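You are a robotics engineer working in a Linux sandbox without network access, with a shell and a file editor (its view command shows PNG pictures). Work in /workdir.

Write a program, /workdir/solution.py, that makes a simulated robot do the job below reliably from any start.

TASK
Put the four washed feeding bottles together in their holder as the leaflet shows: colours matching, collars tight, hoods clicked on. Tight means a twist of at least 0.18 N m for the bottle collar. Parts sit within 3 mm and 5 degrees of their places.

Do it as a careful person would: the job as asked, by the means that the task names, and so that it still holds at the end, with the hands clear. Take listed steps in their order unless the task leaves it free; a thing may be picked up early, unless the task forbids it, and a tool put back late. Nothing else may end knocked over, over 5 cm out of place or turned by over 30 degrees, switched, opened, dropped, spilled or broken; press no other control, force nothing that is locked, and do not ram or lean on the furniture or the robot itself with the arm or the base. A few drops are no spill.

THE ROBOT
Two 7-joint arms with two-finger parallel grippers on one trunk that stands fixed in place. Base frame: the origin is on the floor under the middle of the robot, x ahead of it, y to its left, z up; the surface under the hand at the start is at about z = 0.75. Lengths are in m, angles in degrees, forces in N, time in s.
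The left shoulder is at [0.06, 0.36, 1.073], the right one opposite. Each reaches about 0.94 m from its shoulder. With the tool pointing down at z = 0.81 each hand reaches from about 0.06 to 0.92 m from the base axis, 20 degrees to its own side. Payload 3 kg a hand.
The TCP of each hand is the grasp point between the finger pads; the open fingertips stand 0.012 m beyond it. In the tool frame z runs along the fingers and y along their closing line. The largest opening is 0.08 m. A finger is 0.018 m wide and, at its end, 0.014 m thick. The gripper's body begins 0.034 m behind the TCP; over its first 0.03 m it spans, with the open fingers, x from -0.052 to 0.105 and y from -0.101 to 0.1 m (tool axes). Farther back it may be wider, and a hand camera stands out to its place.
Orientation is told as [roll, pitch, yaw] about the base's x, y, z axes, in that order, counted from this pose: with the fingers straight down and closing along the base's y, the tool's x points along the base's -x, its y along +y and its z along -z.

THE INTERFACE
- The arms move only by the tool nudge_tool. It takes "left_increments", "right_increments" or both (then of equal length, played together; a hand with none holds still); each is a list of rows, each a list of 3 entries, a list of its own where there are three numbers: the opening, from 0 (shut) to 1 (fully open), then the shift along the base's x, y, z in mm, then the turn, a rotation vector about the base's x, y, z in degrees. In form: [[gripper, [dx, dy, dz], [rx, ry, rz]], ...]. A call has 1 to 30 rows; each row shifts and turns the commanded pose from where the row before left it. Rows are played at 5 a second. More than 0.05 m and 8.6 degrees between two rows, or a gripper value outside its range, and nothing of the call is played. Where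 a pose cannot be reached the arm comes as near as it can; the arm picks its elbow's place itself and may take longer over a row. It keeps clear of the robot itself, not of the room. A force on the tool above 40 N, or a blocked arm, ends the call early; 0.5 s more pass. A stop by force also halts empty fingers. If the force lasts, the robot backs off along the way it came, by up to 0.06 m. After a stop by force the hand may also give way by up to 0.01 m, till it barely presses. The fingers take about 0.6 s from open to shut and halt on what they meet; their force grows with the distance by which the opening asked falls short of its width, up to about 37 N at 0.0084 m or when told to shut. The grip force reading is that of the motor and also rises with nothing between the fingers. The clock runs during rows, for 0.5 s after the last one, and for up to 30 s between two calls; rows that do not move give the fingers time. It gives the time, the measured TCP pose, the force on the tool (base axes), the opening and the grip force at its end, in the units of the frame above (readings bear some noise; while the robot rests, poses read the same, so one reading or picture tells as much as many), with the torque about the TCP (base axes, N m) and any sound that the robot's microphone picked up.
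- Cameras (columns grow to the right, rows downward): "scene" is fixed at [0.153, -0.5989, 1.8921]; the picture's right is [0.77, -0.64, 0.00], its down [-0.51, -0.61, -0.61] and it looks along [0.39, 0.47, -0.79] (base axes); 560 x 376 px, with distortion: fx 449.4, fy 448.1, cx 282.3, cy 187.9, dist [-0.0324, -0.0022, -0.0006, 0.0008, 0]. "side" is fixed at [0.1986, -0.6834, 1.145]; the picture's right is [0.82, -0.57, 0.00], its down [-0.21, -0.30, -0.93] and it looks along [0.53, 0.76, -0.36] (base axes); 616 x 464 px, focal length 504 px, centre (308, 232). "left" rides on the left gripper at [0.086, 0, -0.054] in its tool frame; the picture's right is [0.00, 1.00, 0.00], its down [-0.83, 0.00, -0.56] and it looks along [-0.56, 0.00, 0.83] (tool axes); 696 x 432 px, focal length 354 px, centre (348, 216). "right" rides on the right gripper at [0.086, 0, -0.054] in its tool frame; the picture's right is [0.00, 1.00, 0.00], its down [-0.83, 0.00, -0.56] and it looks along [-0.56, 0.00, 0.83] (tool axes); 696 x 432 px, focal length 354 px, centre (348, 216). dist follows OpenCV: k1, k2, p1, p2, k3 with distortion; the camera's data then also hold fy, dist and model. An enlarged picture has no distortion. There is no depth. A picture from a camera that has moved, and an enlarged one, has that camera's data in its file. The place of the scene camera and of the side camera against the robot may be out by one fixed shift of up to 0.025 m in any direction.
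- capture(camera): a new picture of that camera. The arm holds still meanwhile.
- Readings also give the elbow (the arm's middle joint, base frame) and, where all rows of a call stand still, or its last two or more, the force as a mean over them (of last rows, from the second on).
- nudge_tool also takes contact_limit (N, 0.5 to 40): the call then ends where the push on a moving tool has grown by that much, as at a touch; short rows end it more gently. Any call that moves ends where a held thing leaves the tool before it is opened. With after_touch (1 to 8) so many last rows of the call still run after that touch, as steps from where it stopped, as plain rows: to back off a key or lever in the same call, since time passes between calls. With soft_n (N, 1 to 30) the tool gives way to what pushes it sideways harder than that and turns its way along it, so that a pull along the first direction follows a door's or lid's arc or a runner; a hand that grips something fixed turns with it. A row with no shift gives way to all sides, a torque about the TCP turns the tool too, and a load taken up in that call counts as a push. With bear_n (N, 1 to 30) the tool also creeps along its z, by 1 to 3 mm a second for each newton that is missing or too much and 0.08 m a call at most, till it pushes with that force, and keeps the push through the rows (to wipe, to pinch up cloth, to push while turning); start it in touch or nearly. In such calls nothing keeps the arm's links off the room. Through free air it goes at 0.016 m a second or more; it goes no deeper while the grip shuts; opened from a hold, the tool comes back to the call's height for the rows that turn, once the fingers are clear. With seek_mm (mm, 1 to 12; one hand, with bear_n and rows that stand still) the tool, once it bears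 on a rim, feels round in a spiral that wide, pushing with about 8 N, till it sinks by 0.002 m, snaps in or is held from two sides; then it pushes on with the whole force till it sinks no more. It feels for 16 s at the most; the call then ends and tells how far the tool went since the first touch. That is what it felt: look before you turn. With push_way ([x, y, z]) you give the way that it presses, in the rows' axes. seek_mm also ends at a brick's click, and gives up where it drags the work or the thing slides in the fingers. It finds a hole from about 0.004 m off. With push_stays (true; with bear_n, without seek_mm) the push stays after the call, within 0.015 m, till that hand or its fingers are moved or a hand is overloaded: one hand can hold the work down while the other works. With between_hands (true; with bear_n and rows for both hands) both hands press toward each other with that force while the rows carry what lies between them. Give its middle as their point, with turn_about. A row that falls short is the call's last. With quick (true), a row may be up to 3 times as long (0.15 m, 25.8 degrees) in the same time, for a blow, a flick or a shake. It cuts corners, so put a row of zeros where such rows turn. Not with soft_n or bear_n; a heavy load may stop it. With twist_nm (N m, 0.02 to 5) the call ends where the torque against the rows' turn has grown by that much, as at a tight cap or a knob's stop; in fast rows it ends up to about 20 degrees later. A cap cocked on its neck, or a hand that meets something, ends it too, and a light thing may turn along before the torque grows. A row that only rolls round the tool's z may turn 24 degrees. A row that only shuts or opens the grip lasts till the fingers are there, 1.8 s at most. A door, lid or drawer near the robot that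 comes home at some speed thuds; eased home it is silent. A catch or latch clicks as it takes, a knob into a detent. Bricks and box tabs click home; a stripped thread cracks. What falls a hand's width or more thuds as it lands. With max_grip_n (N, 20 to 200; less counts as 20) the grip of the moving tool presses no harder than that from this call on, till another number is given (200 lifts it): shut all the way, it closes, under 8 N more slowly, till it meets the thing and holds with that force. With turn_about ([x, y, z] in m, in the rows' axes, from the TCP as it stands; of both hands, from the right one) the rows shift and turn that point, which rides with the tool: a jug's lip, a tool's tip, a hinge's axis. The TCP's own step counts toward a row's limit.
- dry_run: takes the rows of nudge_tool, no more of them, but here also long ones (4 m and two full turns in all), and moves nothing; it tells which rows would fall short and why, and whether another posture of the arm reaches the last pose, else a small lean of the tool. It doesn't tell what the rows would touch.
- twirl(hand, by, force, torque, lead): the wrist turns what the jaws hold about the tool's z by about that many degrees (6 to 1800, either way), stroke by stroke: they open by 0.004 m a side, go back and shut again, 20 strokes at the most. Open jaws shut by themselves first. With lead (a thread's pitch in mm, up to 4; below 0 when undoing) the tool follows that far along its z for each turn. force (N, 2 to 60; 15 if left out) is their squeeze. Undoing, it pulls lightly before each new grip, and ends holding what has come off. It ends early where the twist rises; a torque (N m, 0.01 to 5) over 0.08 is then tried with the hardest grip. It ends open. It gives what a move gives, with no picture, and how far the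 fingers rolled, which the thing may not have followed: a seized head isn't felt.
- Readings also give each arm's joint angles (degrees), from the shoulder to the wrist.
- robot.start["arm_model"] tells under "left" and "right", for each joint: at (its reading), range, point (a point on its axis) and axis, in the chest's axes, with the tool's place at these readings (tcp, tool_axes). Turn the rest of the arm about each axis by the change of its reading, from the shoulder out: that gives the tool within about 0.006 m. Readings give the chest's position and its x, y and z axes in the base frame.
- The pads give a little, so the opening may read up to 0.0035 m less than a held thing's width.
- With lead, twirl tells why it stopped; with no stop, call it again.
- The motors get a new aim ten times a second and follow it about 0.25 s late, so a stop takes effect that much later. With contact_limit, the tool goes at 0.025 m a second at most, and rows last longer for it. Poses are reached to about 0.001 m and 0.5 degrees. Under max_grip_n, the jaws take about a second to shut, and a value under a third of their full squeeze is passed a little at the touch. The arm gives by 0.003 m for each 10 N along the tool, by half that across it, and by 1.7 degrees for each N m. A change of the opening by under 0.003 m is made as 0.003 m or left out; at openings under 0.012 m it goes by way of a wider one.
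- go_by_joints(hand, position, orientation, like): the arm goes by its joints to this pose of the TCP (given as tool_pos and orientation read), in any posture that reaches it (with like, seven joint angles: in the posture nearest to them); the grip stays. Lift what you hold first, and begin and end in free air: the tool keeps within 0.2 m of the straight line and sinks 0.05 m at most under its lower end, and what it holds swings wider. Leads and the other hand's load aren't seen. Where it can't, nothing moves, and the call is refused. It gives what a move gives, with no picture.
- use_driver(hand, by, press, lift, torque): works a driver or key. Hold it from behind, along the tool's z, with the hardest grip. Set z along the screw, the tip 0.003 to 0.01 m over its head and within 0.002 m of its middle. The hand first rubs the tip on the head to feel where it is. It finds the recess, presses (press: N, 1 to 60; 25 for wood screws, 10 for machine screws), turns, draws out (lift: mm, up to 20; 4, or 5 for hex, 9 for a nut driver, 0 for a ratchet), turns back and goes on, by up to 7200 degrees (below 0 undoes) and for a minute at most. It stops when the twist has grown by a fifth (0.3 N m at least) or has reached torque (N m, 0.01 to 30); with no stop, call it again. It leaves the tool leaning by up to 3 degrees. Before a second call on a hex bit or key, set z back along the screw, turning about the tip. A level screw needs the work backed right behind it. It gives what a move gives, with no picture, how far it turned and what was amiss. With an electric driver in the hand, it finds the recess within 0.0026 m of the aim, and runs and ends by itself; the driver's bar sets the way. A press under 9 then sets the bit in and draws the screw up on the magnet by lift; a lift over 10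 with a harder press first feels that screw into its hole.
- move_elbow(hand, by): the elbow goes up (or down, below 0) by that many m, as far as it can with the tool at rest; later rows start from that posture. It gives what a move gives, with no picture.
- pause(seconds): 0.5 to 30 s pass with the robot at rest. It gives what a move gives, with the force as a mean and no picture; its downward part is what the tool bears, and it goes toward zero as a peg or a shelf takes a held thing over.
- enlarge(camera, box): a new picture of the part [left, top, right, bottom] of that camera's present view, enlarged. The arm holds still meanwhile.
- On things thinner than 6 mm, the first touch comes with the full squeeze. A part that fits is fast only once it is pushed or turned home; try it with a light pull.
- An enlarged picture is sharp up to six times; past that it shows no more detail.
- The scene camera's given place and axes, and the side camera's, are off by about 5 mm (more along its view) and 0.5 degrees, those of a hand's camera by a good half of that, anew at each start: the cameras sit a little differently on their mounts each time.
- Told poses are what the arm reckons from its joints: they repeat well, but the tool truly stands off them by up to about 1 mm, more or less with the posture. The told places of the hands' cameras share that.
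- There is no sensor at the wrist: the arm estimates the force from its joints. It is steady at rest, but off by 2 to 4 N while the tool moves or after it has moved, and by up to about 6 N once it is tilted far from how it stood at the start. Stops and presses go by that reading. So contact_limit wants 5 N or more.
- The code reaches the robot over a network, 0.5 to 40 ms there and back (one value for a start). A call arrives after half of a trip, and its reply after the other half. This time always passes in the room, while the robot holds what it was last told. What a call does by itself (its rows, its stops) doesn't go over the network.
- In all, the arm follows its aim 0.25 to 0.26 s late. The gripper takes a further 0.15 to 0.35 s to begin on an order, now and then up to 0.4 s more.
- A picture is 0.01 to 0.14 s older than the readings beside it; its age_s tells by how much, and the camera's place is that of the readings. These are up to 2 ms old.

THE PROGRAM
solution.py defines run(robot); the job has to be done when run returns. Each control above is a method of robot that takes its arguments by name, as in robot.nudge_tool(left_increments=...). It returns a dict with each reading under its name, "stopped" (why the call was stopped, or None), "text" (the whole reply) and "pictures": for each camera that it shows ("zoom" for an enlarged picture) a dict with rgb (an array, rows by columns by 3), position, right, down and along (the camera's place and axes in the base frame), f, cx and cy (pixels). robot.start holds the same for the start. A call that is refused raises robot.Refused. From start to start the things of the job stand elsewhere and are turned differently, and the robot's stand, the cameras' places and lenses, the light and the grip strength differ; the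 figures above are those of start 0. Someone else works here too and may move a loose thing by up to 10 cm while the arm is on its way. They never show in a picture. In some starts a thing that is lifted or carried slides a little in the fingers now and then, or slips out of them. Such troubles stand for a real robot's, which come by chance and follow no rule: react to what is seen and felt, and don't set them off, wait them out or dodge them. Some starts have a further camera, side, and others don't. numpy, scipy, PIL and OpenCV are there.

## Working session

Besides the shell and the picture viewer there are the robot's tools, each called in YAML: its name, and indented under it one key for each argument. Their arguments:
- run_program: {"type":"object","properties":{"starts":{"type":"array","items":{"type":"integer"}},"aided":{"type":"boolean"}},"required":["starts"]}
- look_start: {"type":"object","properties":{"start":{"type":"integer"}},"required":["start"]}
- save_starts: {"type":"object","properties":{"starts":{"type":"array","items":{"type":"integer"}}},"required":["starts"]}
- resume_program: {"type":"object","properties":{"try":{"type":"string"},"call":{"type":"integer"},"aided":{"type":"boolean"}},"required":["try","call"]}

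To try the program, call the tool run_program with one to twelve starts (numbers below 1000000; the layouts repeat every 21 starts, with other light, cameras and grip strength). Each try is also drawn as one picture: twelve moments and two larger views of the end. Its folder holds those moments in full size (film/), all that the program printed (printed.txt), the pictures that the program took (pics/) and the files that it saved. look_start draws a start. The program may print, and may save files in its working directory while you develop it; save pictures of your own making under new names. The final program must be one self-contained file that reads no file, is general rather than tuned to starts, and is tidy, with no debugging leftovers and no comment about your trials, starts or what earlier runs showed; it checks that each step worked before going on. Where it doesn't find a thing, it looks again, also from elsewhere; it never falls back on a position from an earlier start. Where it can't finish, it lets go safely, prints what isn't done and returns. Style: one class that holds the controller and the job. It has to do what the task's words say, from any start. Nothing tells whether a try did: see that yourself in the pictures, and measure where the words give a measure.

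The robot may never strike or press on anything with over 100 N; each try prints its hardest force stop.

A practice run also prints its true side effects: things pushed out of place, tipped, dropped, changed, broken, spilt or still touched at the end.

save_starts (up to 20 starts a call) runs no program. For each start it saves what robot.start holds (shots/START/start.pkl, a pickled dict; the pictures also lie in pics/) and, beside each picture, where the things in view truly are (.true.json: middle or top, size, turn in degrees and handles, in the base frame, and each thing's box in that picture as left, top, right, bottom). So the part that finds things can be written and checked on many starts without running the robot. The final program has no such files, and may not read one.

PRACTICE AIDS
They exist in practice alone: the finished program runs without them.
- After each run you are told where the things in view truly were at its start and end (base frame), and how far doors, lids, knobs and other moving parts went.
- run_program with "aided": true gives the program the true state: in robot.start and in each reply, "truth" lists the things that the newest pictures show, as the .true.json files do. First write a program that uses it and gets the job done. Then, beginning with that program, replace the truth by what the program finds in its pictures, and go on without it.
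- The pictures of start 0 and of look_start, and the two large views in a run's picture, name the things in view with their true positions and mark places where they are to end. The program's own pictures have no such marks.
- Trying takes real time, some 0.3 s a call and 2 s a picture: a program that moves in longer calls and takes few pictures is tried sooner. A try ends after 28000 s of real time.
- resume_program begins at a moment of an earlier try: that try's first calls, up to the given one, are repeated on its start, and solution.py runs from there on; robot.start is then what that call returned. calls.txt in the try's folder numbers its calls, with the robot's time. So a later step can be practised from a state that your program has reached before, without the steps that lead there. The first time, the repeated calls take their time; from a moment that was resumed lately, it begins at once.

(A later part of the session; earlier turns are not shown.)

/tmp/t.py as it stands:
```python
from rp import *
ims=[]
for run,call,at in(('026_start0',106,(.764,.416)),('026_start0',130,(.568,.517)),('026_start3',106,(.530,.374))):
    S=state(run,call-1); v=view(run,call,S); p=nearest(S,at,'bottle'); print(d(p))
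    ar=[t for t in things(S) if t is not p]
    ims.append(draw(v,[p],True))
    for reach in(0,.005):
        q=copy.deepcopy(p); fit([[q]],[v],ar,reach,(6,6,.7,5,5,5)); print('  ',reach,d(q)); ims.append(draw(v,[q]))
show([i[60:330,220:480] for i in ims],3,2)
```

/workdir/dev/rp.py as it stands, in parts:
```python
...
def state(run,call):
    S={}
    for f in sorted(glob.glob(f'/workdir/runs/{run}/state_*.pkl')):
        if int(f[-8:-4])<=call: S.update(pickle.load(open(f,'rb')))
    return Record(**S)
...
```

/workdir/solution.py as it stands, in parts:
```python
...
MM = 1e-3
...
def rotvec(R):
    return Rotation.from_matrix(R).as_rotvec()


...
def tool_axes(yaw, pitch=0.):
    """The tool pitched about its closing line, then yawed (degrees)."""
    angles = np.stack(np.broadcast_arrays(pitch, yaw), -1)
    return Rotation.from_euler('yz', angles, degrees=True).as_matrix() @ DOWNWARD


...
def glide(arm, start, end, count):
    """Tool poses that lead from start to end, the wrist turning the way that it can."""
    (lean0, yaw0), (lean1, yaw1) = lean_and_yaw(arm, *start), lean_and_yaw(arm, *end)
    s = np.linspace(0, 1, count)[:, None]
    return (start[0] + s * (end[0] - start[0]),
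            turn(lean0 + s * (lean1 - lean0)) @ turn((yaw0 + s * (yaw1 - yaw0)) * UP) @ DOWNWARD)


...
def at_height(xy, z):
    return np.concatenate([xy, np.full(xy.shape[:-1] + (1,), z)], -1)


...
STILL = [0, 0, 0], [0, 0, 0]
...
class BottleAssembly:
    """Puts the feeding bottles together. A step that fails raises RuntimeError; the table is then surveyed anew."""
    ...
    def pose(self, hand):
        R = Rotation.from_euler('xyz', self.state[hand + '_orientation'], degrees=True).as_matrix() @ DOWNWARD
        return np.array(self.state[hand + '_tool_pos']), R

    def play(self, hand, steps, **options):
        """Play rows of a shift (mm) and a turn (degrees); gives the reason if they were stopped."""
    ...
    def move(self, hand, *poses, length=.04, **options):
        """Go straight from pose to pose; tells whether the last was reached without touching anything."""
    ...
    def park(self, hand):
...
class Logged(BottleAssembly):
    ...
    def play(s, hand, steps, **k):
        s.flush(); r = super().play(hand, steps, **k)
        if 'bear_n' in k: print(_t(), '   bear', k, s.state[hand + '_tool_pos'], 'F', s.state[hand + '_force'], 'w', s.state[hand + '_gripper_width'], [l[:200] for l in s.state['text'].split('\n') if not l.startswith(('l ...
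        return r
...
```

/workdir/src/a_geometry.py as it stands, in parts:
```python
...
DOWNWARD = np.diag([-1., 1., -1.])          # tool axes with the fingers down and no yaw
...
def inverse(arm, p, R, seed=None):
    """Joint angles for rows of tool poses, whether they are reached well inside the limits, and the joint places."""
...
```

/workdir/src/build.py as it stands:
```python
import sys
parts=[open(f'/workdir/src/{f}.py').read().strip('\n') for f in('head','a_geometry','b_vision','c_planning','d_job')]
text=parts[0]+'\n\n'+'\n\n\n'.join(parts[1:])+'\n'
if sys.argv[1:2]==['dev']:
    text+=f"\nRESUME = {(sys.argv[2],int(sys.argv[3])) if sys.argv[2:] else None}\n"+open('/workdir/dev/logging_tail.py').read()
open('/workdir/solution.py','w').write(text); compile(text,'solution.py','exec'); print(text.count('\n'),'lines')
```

View /tmp/a.png

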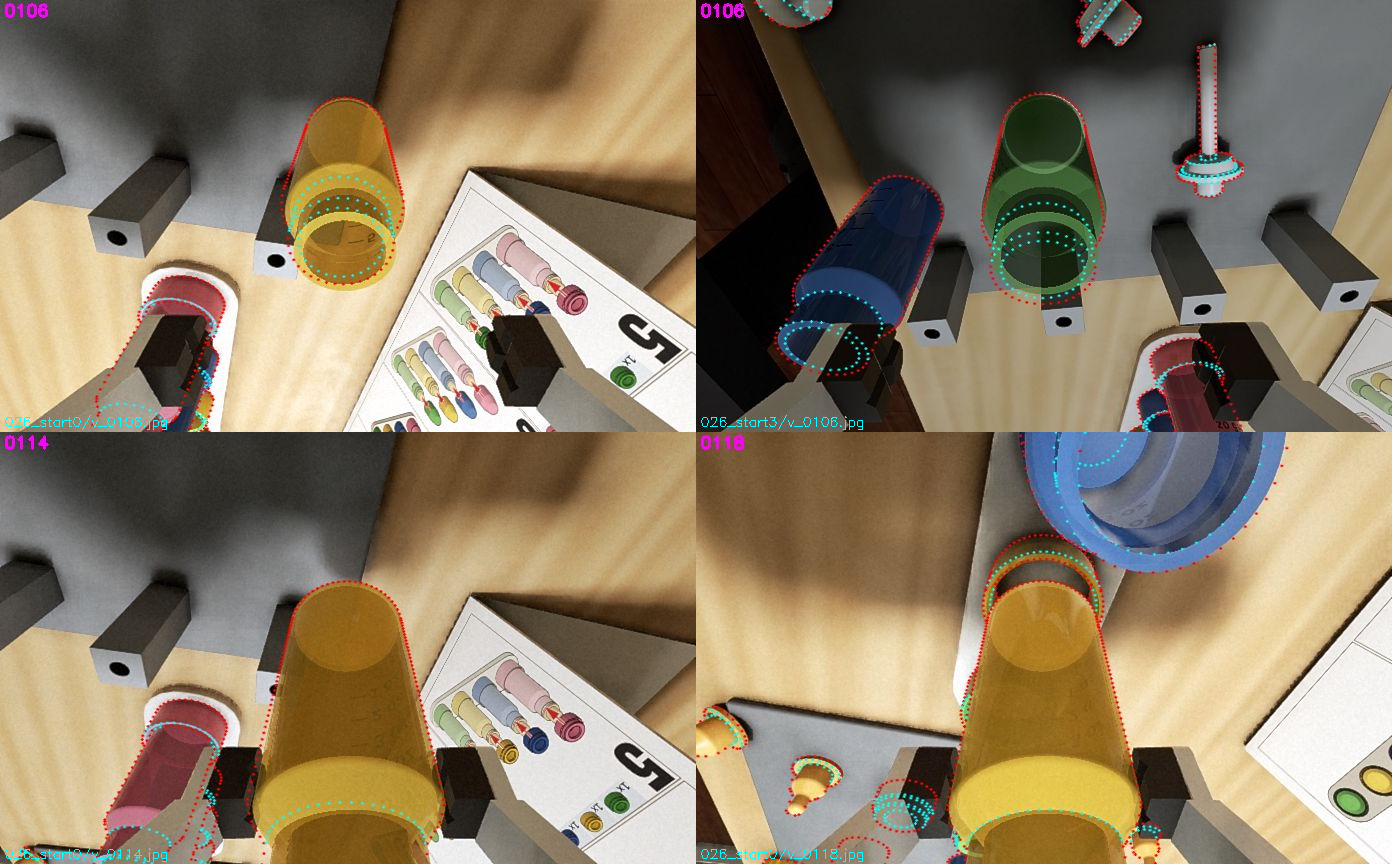

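```bash
cd /workdir && echo "PP=$PYTHONPATH"; cat > /workdir/py <<'EOF'
#!/bin/bash
export OMP_NUM_THREADS=1 OPENBLAS_NUM_THREADS=1 PYTHONPATH=$PYTHONPATH:/workdir/dev
exec python3 "$@"
EOF
chmod +x py; ./py /tmp/t.py
```

```text
bottle/yellow [763.9 415.9 757.6] t0.1 q0.75
   0 bottle/yellow [763.7 416.8 757.6] t0.1 q0.82
   0.005 bottle/yellow [763.7 416.8 757.6] t0.1 q0.83
bottle/green [568.3 517.2 757.1] t0.2 q0.69
   0 bottle/green [568.3 517.2 757.1] t0.2 q0.00
   0.005 bottle/green [568.3 517.2 757.1] t0.2 q0.00
bottle/green [530.3 374.  758.3] t0.0 q0.71
   0 bottle/green [531.2 374.2 758.3] t0.4 q0.81
   0.005 bottle/green [529.8 373.1 758.3] t0.3 q0.58
```

View /tmp/a.png

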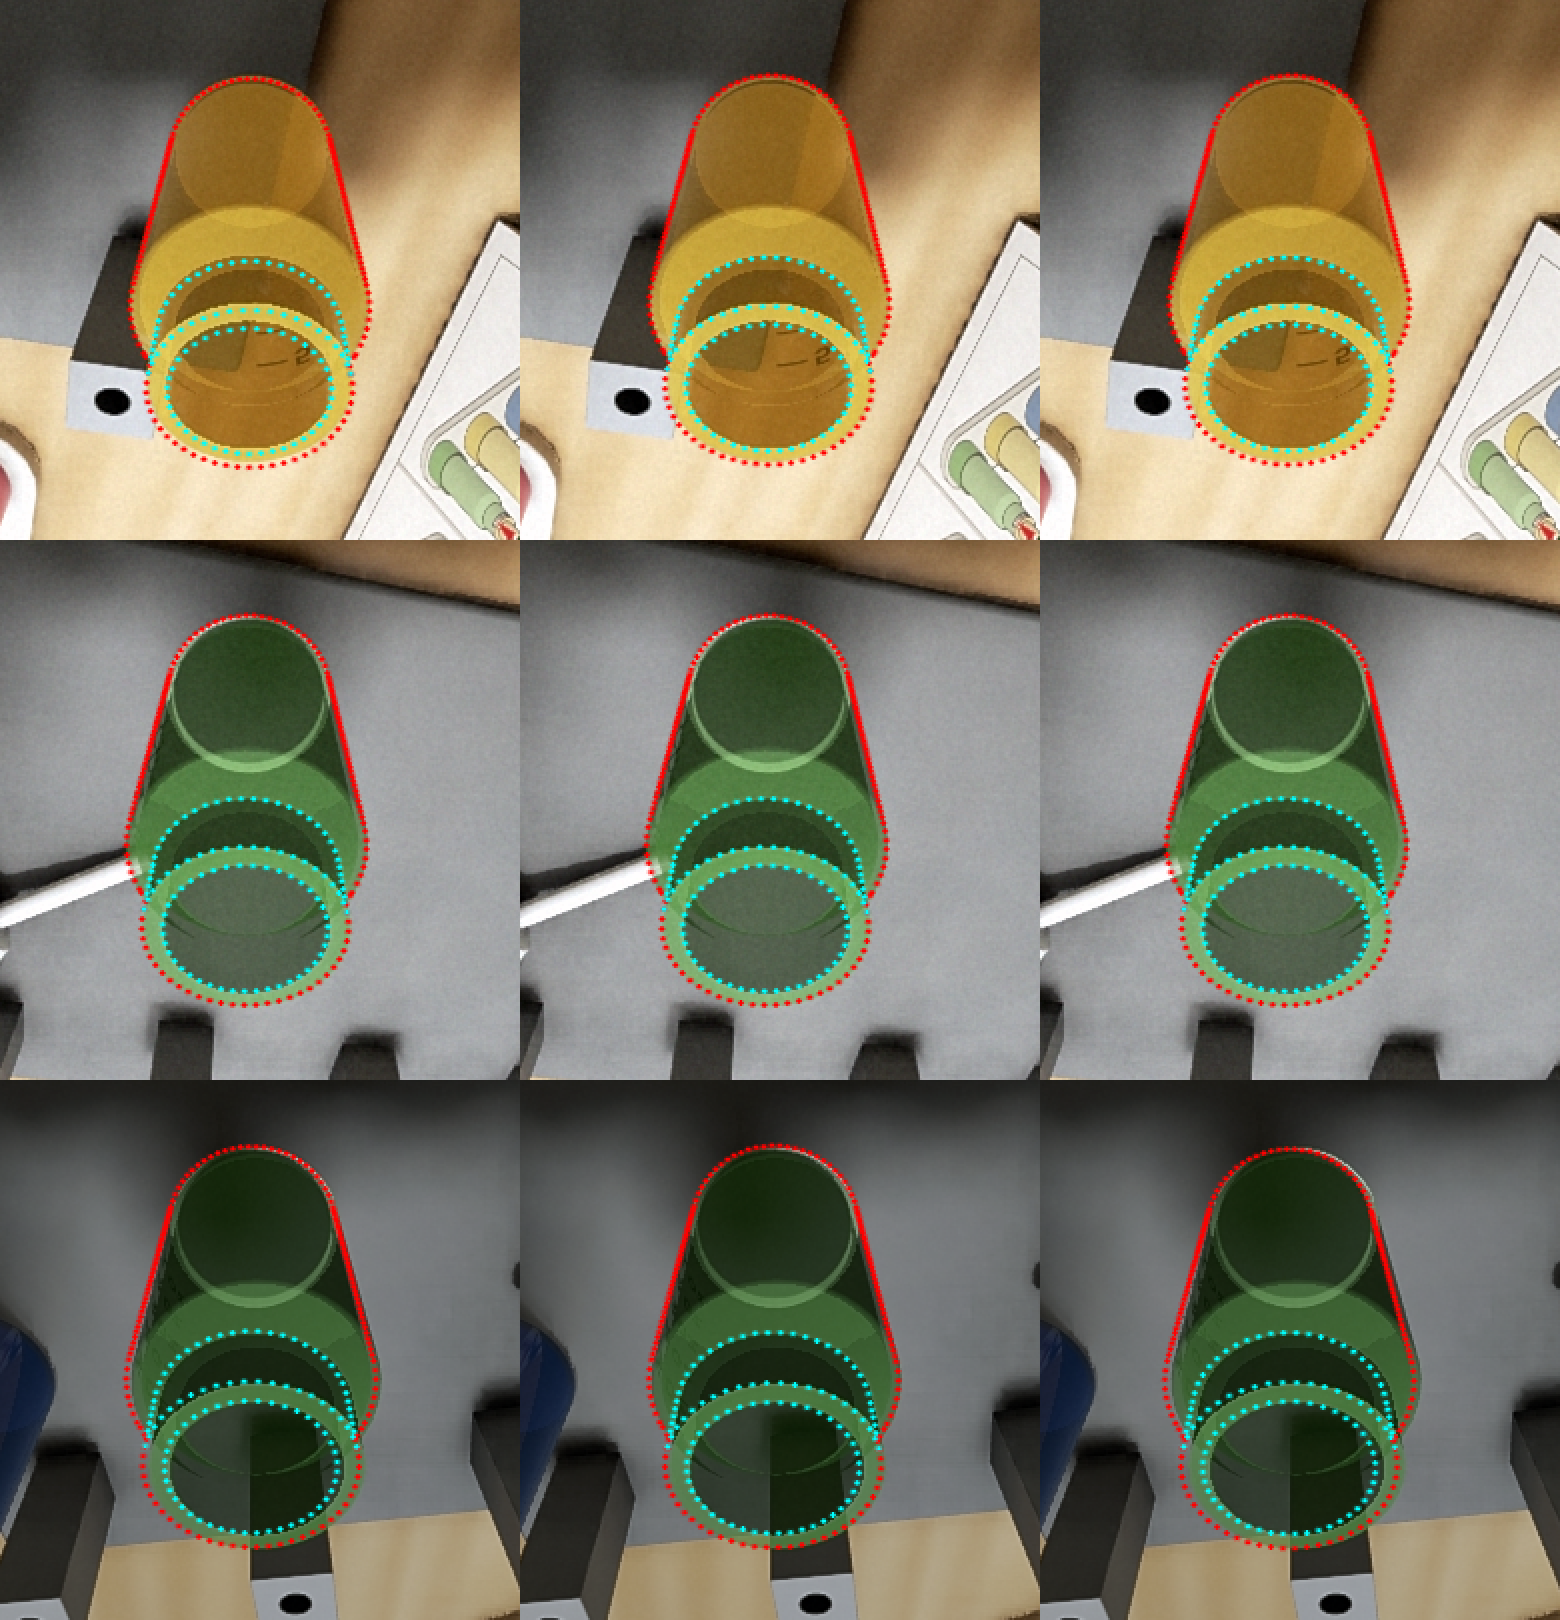

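```bash
cd /workdir && grep -rhoi ".\{80\}comman.\{200\}" runs/*/printed.txt | sed 's/[0-9.-]\+/N/g' | sort | uniq -c | sort -rn | head -8; grep -rhi "short" runs/0[01]*/printed.txt runs/02[0-5]*/printed.txt | cut -c1-400 | head -8; cut -c1-200 runs/026_start4/printed.txt | sed -n '75,130p'
```

```text
      2  row N (left hand): the force on the tool changed by as much as was asked; the commanded pose now lies on the row's line, as far along as the tool got ["stopped in row N (left hand): the force on the tool changed by as much as was asked; the commanded pose now lies on the row's line,
[276 t493] FAILED
Setback: the left hand does not reach [ 0.54  -0.011  0.972]
[276 t493]  set down tube/white [427.4 105.6 753.9] t78 q0.00
[280 t501]    held d[-0.2 -0.5  0.7] da[ 0.2 -0.6 -0.2] q0.81 w0.0137  ERR [-2.6  0.3 -0.7] tilt 78
[282 t504]    down [ 0.2 -0.4  0.2] F [-0.8, -1.0, -0.3] tilt 36
[319 t556] SURVEY [0.5283 0.0268 0.76  ] 4 blocks; wanted [('tube', 'white')] cpu 18 [array([ 4.4,  1.1, -2.9]), array([ 1.9,  0.3, -2.7])]
   weak: []
[319 t556] STEP tube
[319 t556]  take right tube/white [428.8 106.1 753.9] t78 q0.47 slant -45 w0.015
[327 t590]    down [ 0.5 -0.2 -0.5] F [0.7, -1.7, 0.1] tilt 35
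[328 t592]    seen tube/white [430.7 106.1 755.6] t80 q0.47 moved [ 1.5  0.4 -0. ]  ERR [ 0.1  0.2 -0.6] tilt 79 tool [-3.2, 35.3, -170.8] w 0.0138 28.1
[331 t594]    held d[-1.1 -0.1  0.3] da[ 0.1 -1.9 -0.1] q0.75 w0.0138  ERR [ 0.2 -0.5 -0.4] tilt 79
[335 t601]    held d[ 1.4 -0.1 -0.9] da[-0.   0.3  0. ] q0.64 w0.0138  ERR [ 0.7 -0.7 -0.5] tilt 0
[335 t601] FAILED
Setback: the holder is not where it was
[335 t601]  set down tube/white [436.8 -11.4 753.9] t78 q0.00
[339 t609]    held d[-0.8 -0.1  0.2] da[ 0.1 -0.  -0.1] q0.77 w0.0138  ERR [ 0.   0.1 -0.2] tilt 78
[341 t612]    down [ 0.5 -0.8  0.1] F [0.5, -1.9, -1.3] tilt 35
[378 t663] SURVEY [0.5286 0.0267 0.76  ] 4 blocks; wanted [('tube', 'white')] cpu 21 [array([ 4. ,  0.7, -2.7]), array([ 1.8,  0.3, -2.7])]
   weak: ['collar/yellow [ 388.9 -258.9  759.1] t1 q0.39 s0.63']
[378 t663] STEP tube
[378 t663]  take right tube/white [438.1 -12.  754.1] t78 q0.59 slant -45 w0.015
[387 t706]    down [0.3 0.1 0.3] F [-0.2, -1.8, 0.2] tilt 36
[388 t708]    seen tube/white [438.4 -12.5 755.5] t80 q0.46 moved [ 0.3 -0.2 -0. ]  ERR [ 0.1 -0.7  0.4] tilt 78 tool [6.2, 34.9, 138.6] w 0.0137 27.5
[391 t710]    held d[-2.2 -0.9  1.2] da[ 0.3 -2.4 -0.3] q0.78 w0.0137  ERR [-0.2 -0.2 -0.2] tilt 78
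[395 t716]    held d[ 1.   0.6 -0.3] da[-0.3  0.   0.3] q0.58 w0.0137  ERR [ 0.5  0.2 -0.6] tilt 1
[395 t716] FAILED
Setback: the holder is not where it was
[395 t716]  set down tube/white [428.1 -69.9 753.9] t78 q0.00
[399 t724]    held d[-0.7  0.4  0.2] da[-0.1 -0.3  0.1] q0.79 w0.0137  ERR [0.2 0.2 0. ] tilt 78
[401 t727]    down [-0.   0.3  0.1] F [1.0, -2.3, -0.5] tilt 35
[438 t779] SURVEY [0.5284 0.0267 0.76  ] 4 blocks; wanted [('tube', 'white')] cpu 16 [array([ 4.4,  1.3, -2.9]), array([ 1.8,  0.2, -2.8])]
   weak: ['collar/yellow [ 388.7 -259.   759. ] t1 q0.44 s0.63']
[438 t779] STEP tube
[438 t779]  take left tube/white [428.7 -69.1 753.9] t78 q0.55 slant -45 w0.015
[447 t819]    down [-0.   0.1 -0.1] F [-0.8, -0.7, -1.0] tilt 36
[448 t821]    seen tube/white [427.6 -68.8 755.6] t80 q0.67 moved [-1.3  0.8 -0. ]  ERR [-1.1  0.7  0.4] tilt 78 tool [-11.3, 34.8, 161.0] w 0.0133 27.7
[451 t823]    held d[-3.2  0.1  1.4] da[ 0.  -2.3 -0. ] q0.69 w0.0133  ERR [-2.5  1.2 -1.4] tilt 78
[455 t829]    held d[ 1.7 -0.6  1. ] da[ 0.1 -0.  -0.1] q0.77 w0.0133  ERR [-1.3  0.7  0.2] tilt 0
[455 t829] FAILED
Setback: the holder is not where it was
[455 t829]  set down tube/white [448.2  21.6 753.9] t78 q0.00
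[459 t837]    held d[-1.4  0.2 -0.9] da[-0.1  0.   0.1] q0.69 w0.0133  ERR [-2.9  0.  -1. ] tilt 78
[461 t840]    down [1.  0.3 0.2] F [-1.5, -0.9, 0.1] tilt 35
[498 t895] SURVEY [0.5285 0.027  0.76  ] 4 blocks; wanted [('tube', 'white')] cpu 23 [array([ 4. ,  0.8, -2.8]), array([ 1.8,  0.4, -2.7])]
   weak: ['collar/yellow [ 388.7 -258.8  759.1] t1 q0.42 s0.63']
[498 t895] STEP tube
[498 t895]  take right tube/white [451.8  21.8 755. ] t79 q0.54 slant -45 w0.015
[507 t942]    down [ 0.4  0.3 -0. ] F [-0.5, 0.1, -0.4] tilt 34
[508 t944]    seen tube/white [451.7  21.9 754.4] t78 q0.49 moved [-0.   0.2 -0. ]  ERR [-0.3 -0.4  0.6] tilt 79 tool [6.6, 33.6, -170.5] w 0.013 28.3
[511 t946]    held d[-1.2 -0.1  0.7] da[ 0.  -0.5 -0. ] q0.61 w0.013  ERR [-0.4  0.4  0.2] tilt 79
[515 t953]    held d[ 0.7  0.  -0.5] da[-0.  -0.1  0. ] q0.74 w0.013  ERR [ 0.1 -0.1 -0.1] tilt 1
[515 t953] FAILED
Setback: the holder is not where it was
[515 t953]  set down tube/white [467.9 -50.6 753.9] t78 q0.00
[519 t960]    held d[-0.6  0.1  0.6] da[-0. -0.  0.] q0.64 w0.013  ERR [-0.8  0.7  0.1] tilt 79
```

```bash
cd /workdir && cat > /tmp/t.py <<'EOF'
from rp import *
S=state('026_start4',9999)
for h,p,R in S.failed:
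    q,ok,pl=inverse(S.arms[h],p[None],R[None]); print(h,p,Rotation.from_matrix(R@DOWNWARD).as_euler('xyz',degrees=True),np.degrees(q),ok,R[:,2]); print(pl[0,[3,5]])
print(np.degrees(S.arms['left'].limits))
EOF
./py /tmp/t.py; sed -n '268,282p' runs/026_start4/calls.txt; grep -n "reach" runs/026_start4/printed.txt; cat dev/xlib.py | head -70
```

```text
left [ 0.54   -0.0109  0.9722] [  -0.2082  -42.8472 -141.3658] [[  18.5084   26.9891    9.5029   98.8957   35.1214   77.2402 -128.8382]] [ True] [-0.5335 -0.4217 -0.7332]
[[0.2603 0.2787 1.3175]
 [0.5761 0.1048 1.1618]]
right [0.3509 0.07   0.8416] [   1.3293   48.8314 -169.5141] [[ 97.6814  22.5907 -36.1744 136.2343 -97.4224  27.058  -31.6388]] [ True] [ 0.7442  0.1142 -0.6581]
[[ 0.0839 -0.1722  1.3391]
 [ 0.2529  0.0098  1.0349]]
left [0.3507 0.0704 0.8415] [  -5.2418   33.776  -174.2802] [[ 64.8183   6.3193 -15.7531 152.645  -80.7555  29.1192 -48.0408]] [ True] [ 0.5418  0.1461 -0.8277]
[[0.1285 0.2667 1.3782]
 [0.2773 0.1095 1.0505]]
[[-164.  164.]
 [ -99.   99.]
 [-164.  164.]
 [   6.  174.]
 [-164.  164.]
 [ -33.  179.]
 [-209.  119.]]
268 480.1 s nudge_tool
269 481.1 s nudge_tool
270 483.8 s nudge_tool
271 485.3 s nudge_tool
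272 486.8 s nudge_tool
273 487.5 s nudge_tool
274 487.5 s capture
275 492.3 s nudge_tool
276 493.2 s nudge_tool
277 499.0 s nudge_tool
278 499.9 s nudge_tool
279 500.6 s nudge_tool
280 500.6 s capture
281 501.6 s nudge_tool
282 503.8 s nudge_tool
76:Setback: the left hand does not reach [ 0.54  -0.011  0.972]
188:Setback: the right hand does not reach [0.351 0.07  0.842]
195:Setback: the left hand does not reach [0.351 0.07  0.841]
import numpy as np, pickle, cv2, time
from scipy.spatial.transform import Rotation as Ro
R0=np.diag([-1.,1,-1])
def rpy(r,p,y): return Ro.from_euler('xyz',[r,p,y],degrees=True).as_matrix()@R0
def rot(ax,deg): 
    ax=np.array(ax,float); return Ro.from_rotvec(ax/np.linalg.norm(ax)*np.radians(deg)).as_matrix()
class X:
    def __init__(s,robot):
        s.r=robot; s.st=robot.start; s.g={h:min(1,s.st[h+'_gripper_width']/.08) for h in('left','right')}; s.log=[]
    def call(s,name,**k):
        r=getattr(s.r,name)(**k)
        if 'clock' in r: s.st=r
        return r
    def pose(s,h): return np.array(s.st[h+'_tool_pos']),rpy(*s.st[h+'_orientation'])
    def show(s,h,tag=''):
        r=s.st
        extra=[l for l in r['text'].split('\n') if not l.startswith(('left','right','chest','clock'))]
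        print(tag,r["clock"],r[h+'_tool_pos'],r[h+'_orientation'],'F',r[h+'_force'],'T',r[h+'_torque'],'w',r[h+'_gripper_width'],r[h+'_grasp_force'],[e[:150].replace("the force on the tool changed by as much as was asked; the commanded pose now lies on the row's line, as far along as the tool got","F") if 0 else e.split("; the commanded")[0] for e in extra] or "")
    def rows(s,h,p,R,step=.04,ang=7):
        p0,Rc=s.pose(h)
        if R is None: R=Rc
        d=np.array(p)-p0; rv=Ro.from_matrix(R@Rc.T).as_rotvec(degrees=True)
        n=max(1,int(np.ceil(max(np.linalg.norm(d)/step,np.linalg.norm(rv)/ang))))
        return [[s.g[h],list(d*1000/n),list(rv/n)]]*n
    def move(s,h,p,R=None,g=None,step=.04,ang=7,fine=False,**k):
        if g is not None: s.g[h]=g
        rows=s.rows(h,p,R,step,ang)
        for i in range(0,len(rows),30):
            r=s.call('nudge_tool',**{h+'_increments':rows[i:i+30]},**k)
            if r['stopped']: print('STOP',r['stopped']); return r
        if fine:
            s.call('nudge_tool',**{h+'_increments':[[s.g[h],[0,0,0],[0,0,0]]]*2})
            r=s.call('nudge_tool',**{h+'_increments':s.rows(h,p,R)+[[s.g[h],[0,0,0],[0,0,0]]]})
        return r
    def rel(s,h,d,**k): return s.move(h,s.pose(h)[0]+np.array(d),**k)
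    def grip(s,h,g,**k):
        s.g[h]=g
        return s.call('nudge_tool',**{h+'_increments':[[g,[0,0,0],[0,0,0]]]*3},**k)
    def pic(s,cam,tag='',box=None):
        r=s.r.capture(camera=cam) if box is None else s.r.enlarge(camera=cam,box=list(box))
        p=dict(list(r['pictures'].values())[0]); p['tag']=tag; p['cam']=cam; p['truth']=r.get('truth')
        p['state']={k:v for k,v in s.st.items() if k not in('pictures','text','truth')}
        s.log.append(p); return p
    def zoom(s,cam,pt,z,tag='',ref=None):
        if cam in('left','right'):
            p,R=s.pose(cam); c=p+R@[.086,0,-.054]; M=np.array([[0,1,0],[-.826,0,-.563],[-.563,0,.826]])@R.T; f,cx,cy=353.6,348,216
        else:
            q=ref; c=q['position']; M=np.array([q['right'],q['down'],q['along']]); f,cx,cy=q['f'],q['cx'],q['cy']
        v=M@(np.array(pt)-c); u=v[:2]/v[2]*f+[cx,cy]
        w,h=cx/z,cy/z
        u=np.clip(u,[w,h],[2*cx-w,2*cy-h])
        return s.pic(cam,tag,[int(u[0]-w),int(u[1]-h),int(u[0]+w),int(u[1]+h)])
    def truth(s,name=None):
        r=s.r.capture(camera='scene')
        T=[t for t in r['truth'] if name is None or name in t['name']]
        return T
    def save(s): pickle.dump(s.log,open('log.pkl','wb'))
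def run(robot):
    x=X(robot)
    try: main(x)
    finally: x.save()
```

```bash
cd /workdir && python3 src/build.py && cat >> solution.py <<'EOF'

def run(robot):
    j=BottleAssembly(robot)
    def E(*a): return Rotation.from_euler('xyz',a,degrees=True).as_matrix()@DOWNWARD
    def txt(r): return [l[:600] for l in r['text'].split('\n') if not l.startswith(('left','right','chest','clock'))]
    def dry(h,*poses):
        route=[j.pose(h),*poses]; rows=[]
        for a,b in zip(route,route[1:]):
            p,R=glide(j.arms[h],a,b,6); rows+=[[1.,list(s),list(t)] for s,t in zip(np.diff(p,axis=0)/MM,np.degrees(rotvec(R[1:]@R[:-1].swapaxes(1,2))))]
        r=robot.dry_run(**{h+'_increments':rows}); print('DRY',h,poses[-1][0],r['text'][:900],[k for k in r if k!='text'])
    j.park('left'); j.park('right')
    for h,p,R in (('left',[.54,-.011,.972],E(-.2,-42.8,-141.4)),('right',[.351,.07,.95],E(1.3,48.8,-169.5)),('left',[.351,.07,.95],E(-5.2,33.8,-174.3)),('right',[.49,.41,.9],E(9,-32,63))):
        p=np.array(p); dry(h,(at_height(p[:2],1.05),R),(p,R))
        try: j.move(h,(at_height(p[:2],1.05),R),(p,R))
        except RuntimeError as e: print(e)
        print('  got',j.state[h+'_tool_pos'],j.state[h+'_orientation'],j.state[h+'_joint angles'],j.state['stopped'],txt(j.state))
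        j.play(h,[STILL]*5); print('  still',j.state[h+'_tool_pos'],j.state[h+'_orientation'],txt(j.state))
        j.park(h); print('  parked',j.state[h+'_tool_pos'],j.state[h+'_orientation'],txt(j.state)); j.park(h)
    j.move('left',(np.array([1.,.4,1.05]),tool_axes(0))); print(j.pose('left')[0],txt(j.state))
    j.play('left',[([-40,0,0],[0,0,0])]*5+[STILL]*2); print(j.pose('left')[0],txt(j.state))
EOF
```

```text
1548 lines
```

run_program:
  starts: [4]

```text
start 4: the program ran to its end; ended at 66 s after 20 calls; force stops 0; side effects: none; picture: runs/027_start4/film.png
truly, at the start (base frame, m): bottle holder middle [0.529, 0.026, 0.767], turned -73.0 degrees; feeding bottle middle [0.4, 0.441, 0.814], turned -35.0 degrees; vent tube middle [0.578, 0.336, 0.77], turned -15.0 degrees; rubber teat middle [0.415, -0.188, 0.777], turned -90.0 degrees; feeding bottle middle [0.386, 0.297, 0.814], turned 123.0 degrees; vent tube middle [0.468, 0.4, 0.77], turned 52.0 degrees; rubber teat middle [0.385, -0.424, 0.769], turned 19.0 degrees; feeding bottle middle [0.661, 0.392, 0.814], turned -11.0 degrees; vent tube middle [0.476, 0.3, 0.77], turned 114.0 degrees; rubber teat middle [0.584, -0.417, 0.769], turned -94.0 degrees; feeding bottle middle [0.571, 0.412, 0.814], turned -63.0 degrees; vent tube middle [0.632, 0.204, 0.765], turned -163.0 degrees; rubber teat middle [0.818, -0.352, 0.769], turned -16.0 degrees; bottle collar middle [0.495, -0.265, 0.768], turned -90.0 degrees; bottle hood middle [0.655, -0.348, 0.781], turned -90.0 degrees; bottle collar middle [0.663, -0.197, 0.768], turned -158.0 degrees
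truly, at the end (base frame, m): bottle holder middle [0.529, 0.026, 0.767], turned -73.0 degrees; feeding bottle middle [0.4, 0.441, 0.814], turned -35.0 degrees; vent tube middle [0.578, 0.336, 0.77], turned -15.0 degrees; rubber teat middle [0.415, -0.188, 0.777], turned -90.0 degrees; feeding bottle middle [0.386, 0.297, 0.814], turned 123.0 degrees; vent tube middle [0.468, 0.4, 0.77], turned 52.0 degrees; rubber teat middle [0.385, -0.424, 0.769], turned 19.0 degrees; feeding bottle middle [0.661, 0.392, 0.814], turned -11.0 degrees; vent tube middle [0.476, 0.3, 0.77], turned 114.0 degrees; rubber teat middle [0.584, -0.417, 0.769], turned -94.0 degrees; feeding bottle middle [0.571, 0.412, 0.814], turned -63.0 degrees; vent tube middle [0.632, 0.204, 0.765], turned -163.0 degrees; rubber teat middle [0.818, -0.352, 0.769], turned -16.0 degrees; bottle collar middle [0.495, -0.265, 0.768], turned -90.0 degrees; bottle hood middle [0.655, -0.348, 0.781], turned -90.0 degrees; bottle collar middle [0.663, -0.197, 0.768], turned -158.0 degrees
DRY left [ 0.54  -0.011  0.972] every row is in reach ['stopped', 'every row is in reach', 'pictures']
  got [0.5408, -0.0097, 0.9712] [-0.2, -42.7, -141.4] [34.5, 27.2, -9.5, 98.2, 42.3, 81.2, -133.1] None []
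  still [0.5407, -0.0097, 0.9715] [-0.2, -42.7, -141.4] []
  parked [0.3298, 0.4499, 1.0803] [-0.1, -0.2, 0.2] []
DRY right [0.351 0.07  0.95 ] every row is in reach ['stopped', 'every row is in reach', 'pictures']
  got [0.3498, 0.0707, 0.9507] [1.0, 48.8, -169.9] [26.1, 2.3, 36.2, 141.4, -87.5, 38.4, -53.2] None []
  still [0.3499, 0.0706, 0.9509] [1.0, 48.8, -169.9] []
  parked [0.3294, -0.45, 1.0794] [0.0, 0.2, 0.1] []
DRY left [0.351 0.07  0.95 ] every row is in reach ['stopped', 'every row is in reach', 'pictures']
  got [0.3501, 0.0705, 0.9495] [-5.2, 34.0, -174.5] [40.5, -14.4, 11.0, 157.7, -56.0, 35.0, -74.8] None []
  still [0.3502, 0.0704, 0.9498] [-5.2, 34.0, -174.5] []
  parked [0.3298, 0.4502, 1.0803] [-0.1, 0.0, 0.3] []
DRY right [0.49 0.41 0.9 ] every row is in reach ['stopped', 'every row is in reach', 'pictures']
  got [0.49, 0.4102, 0.9014] [8.9, -32.2, 62.9] [49.9, 65.9, 18.4, 52.9, -5.3, 31.7, -8.6] None []
  still [0.49, 0.4102, 0.9016] [8.9, -32.2, 62.9] []
  parked [0.3294, -0.4496, 1.0801] [0.3, 0.1, 0.1] []
[0.8396 0.4122 1.0566] []
[0.6397 0.4124 1.0564] []
```

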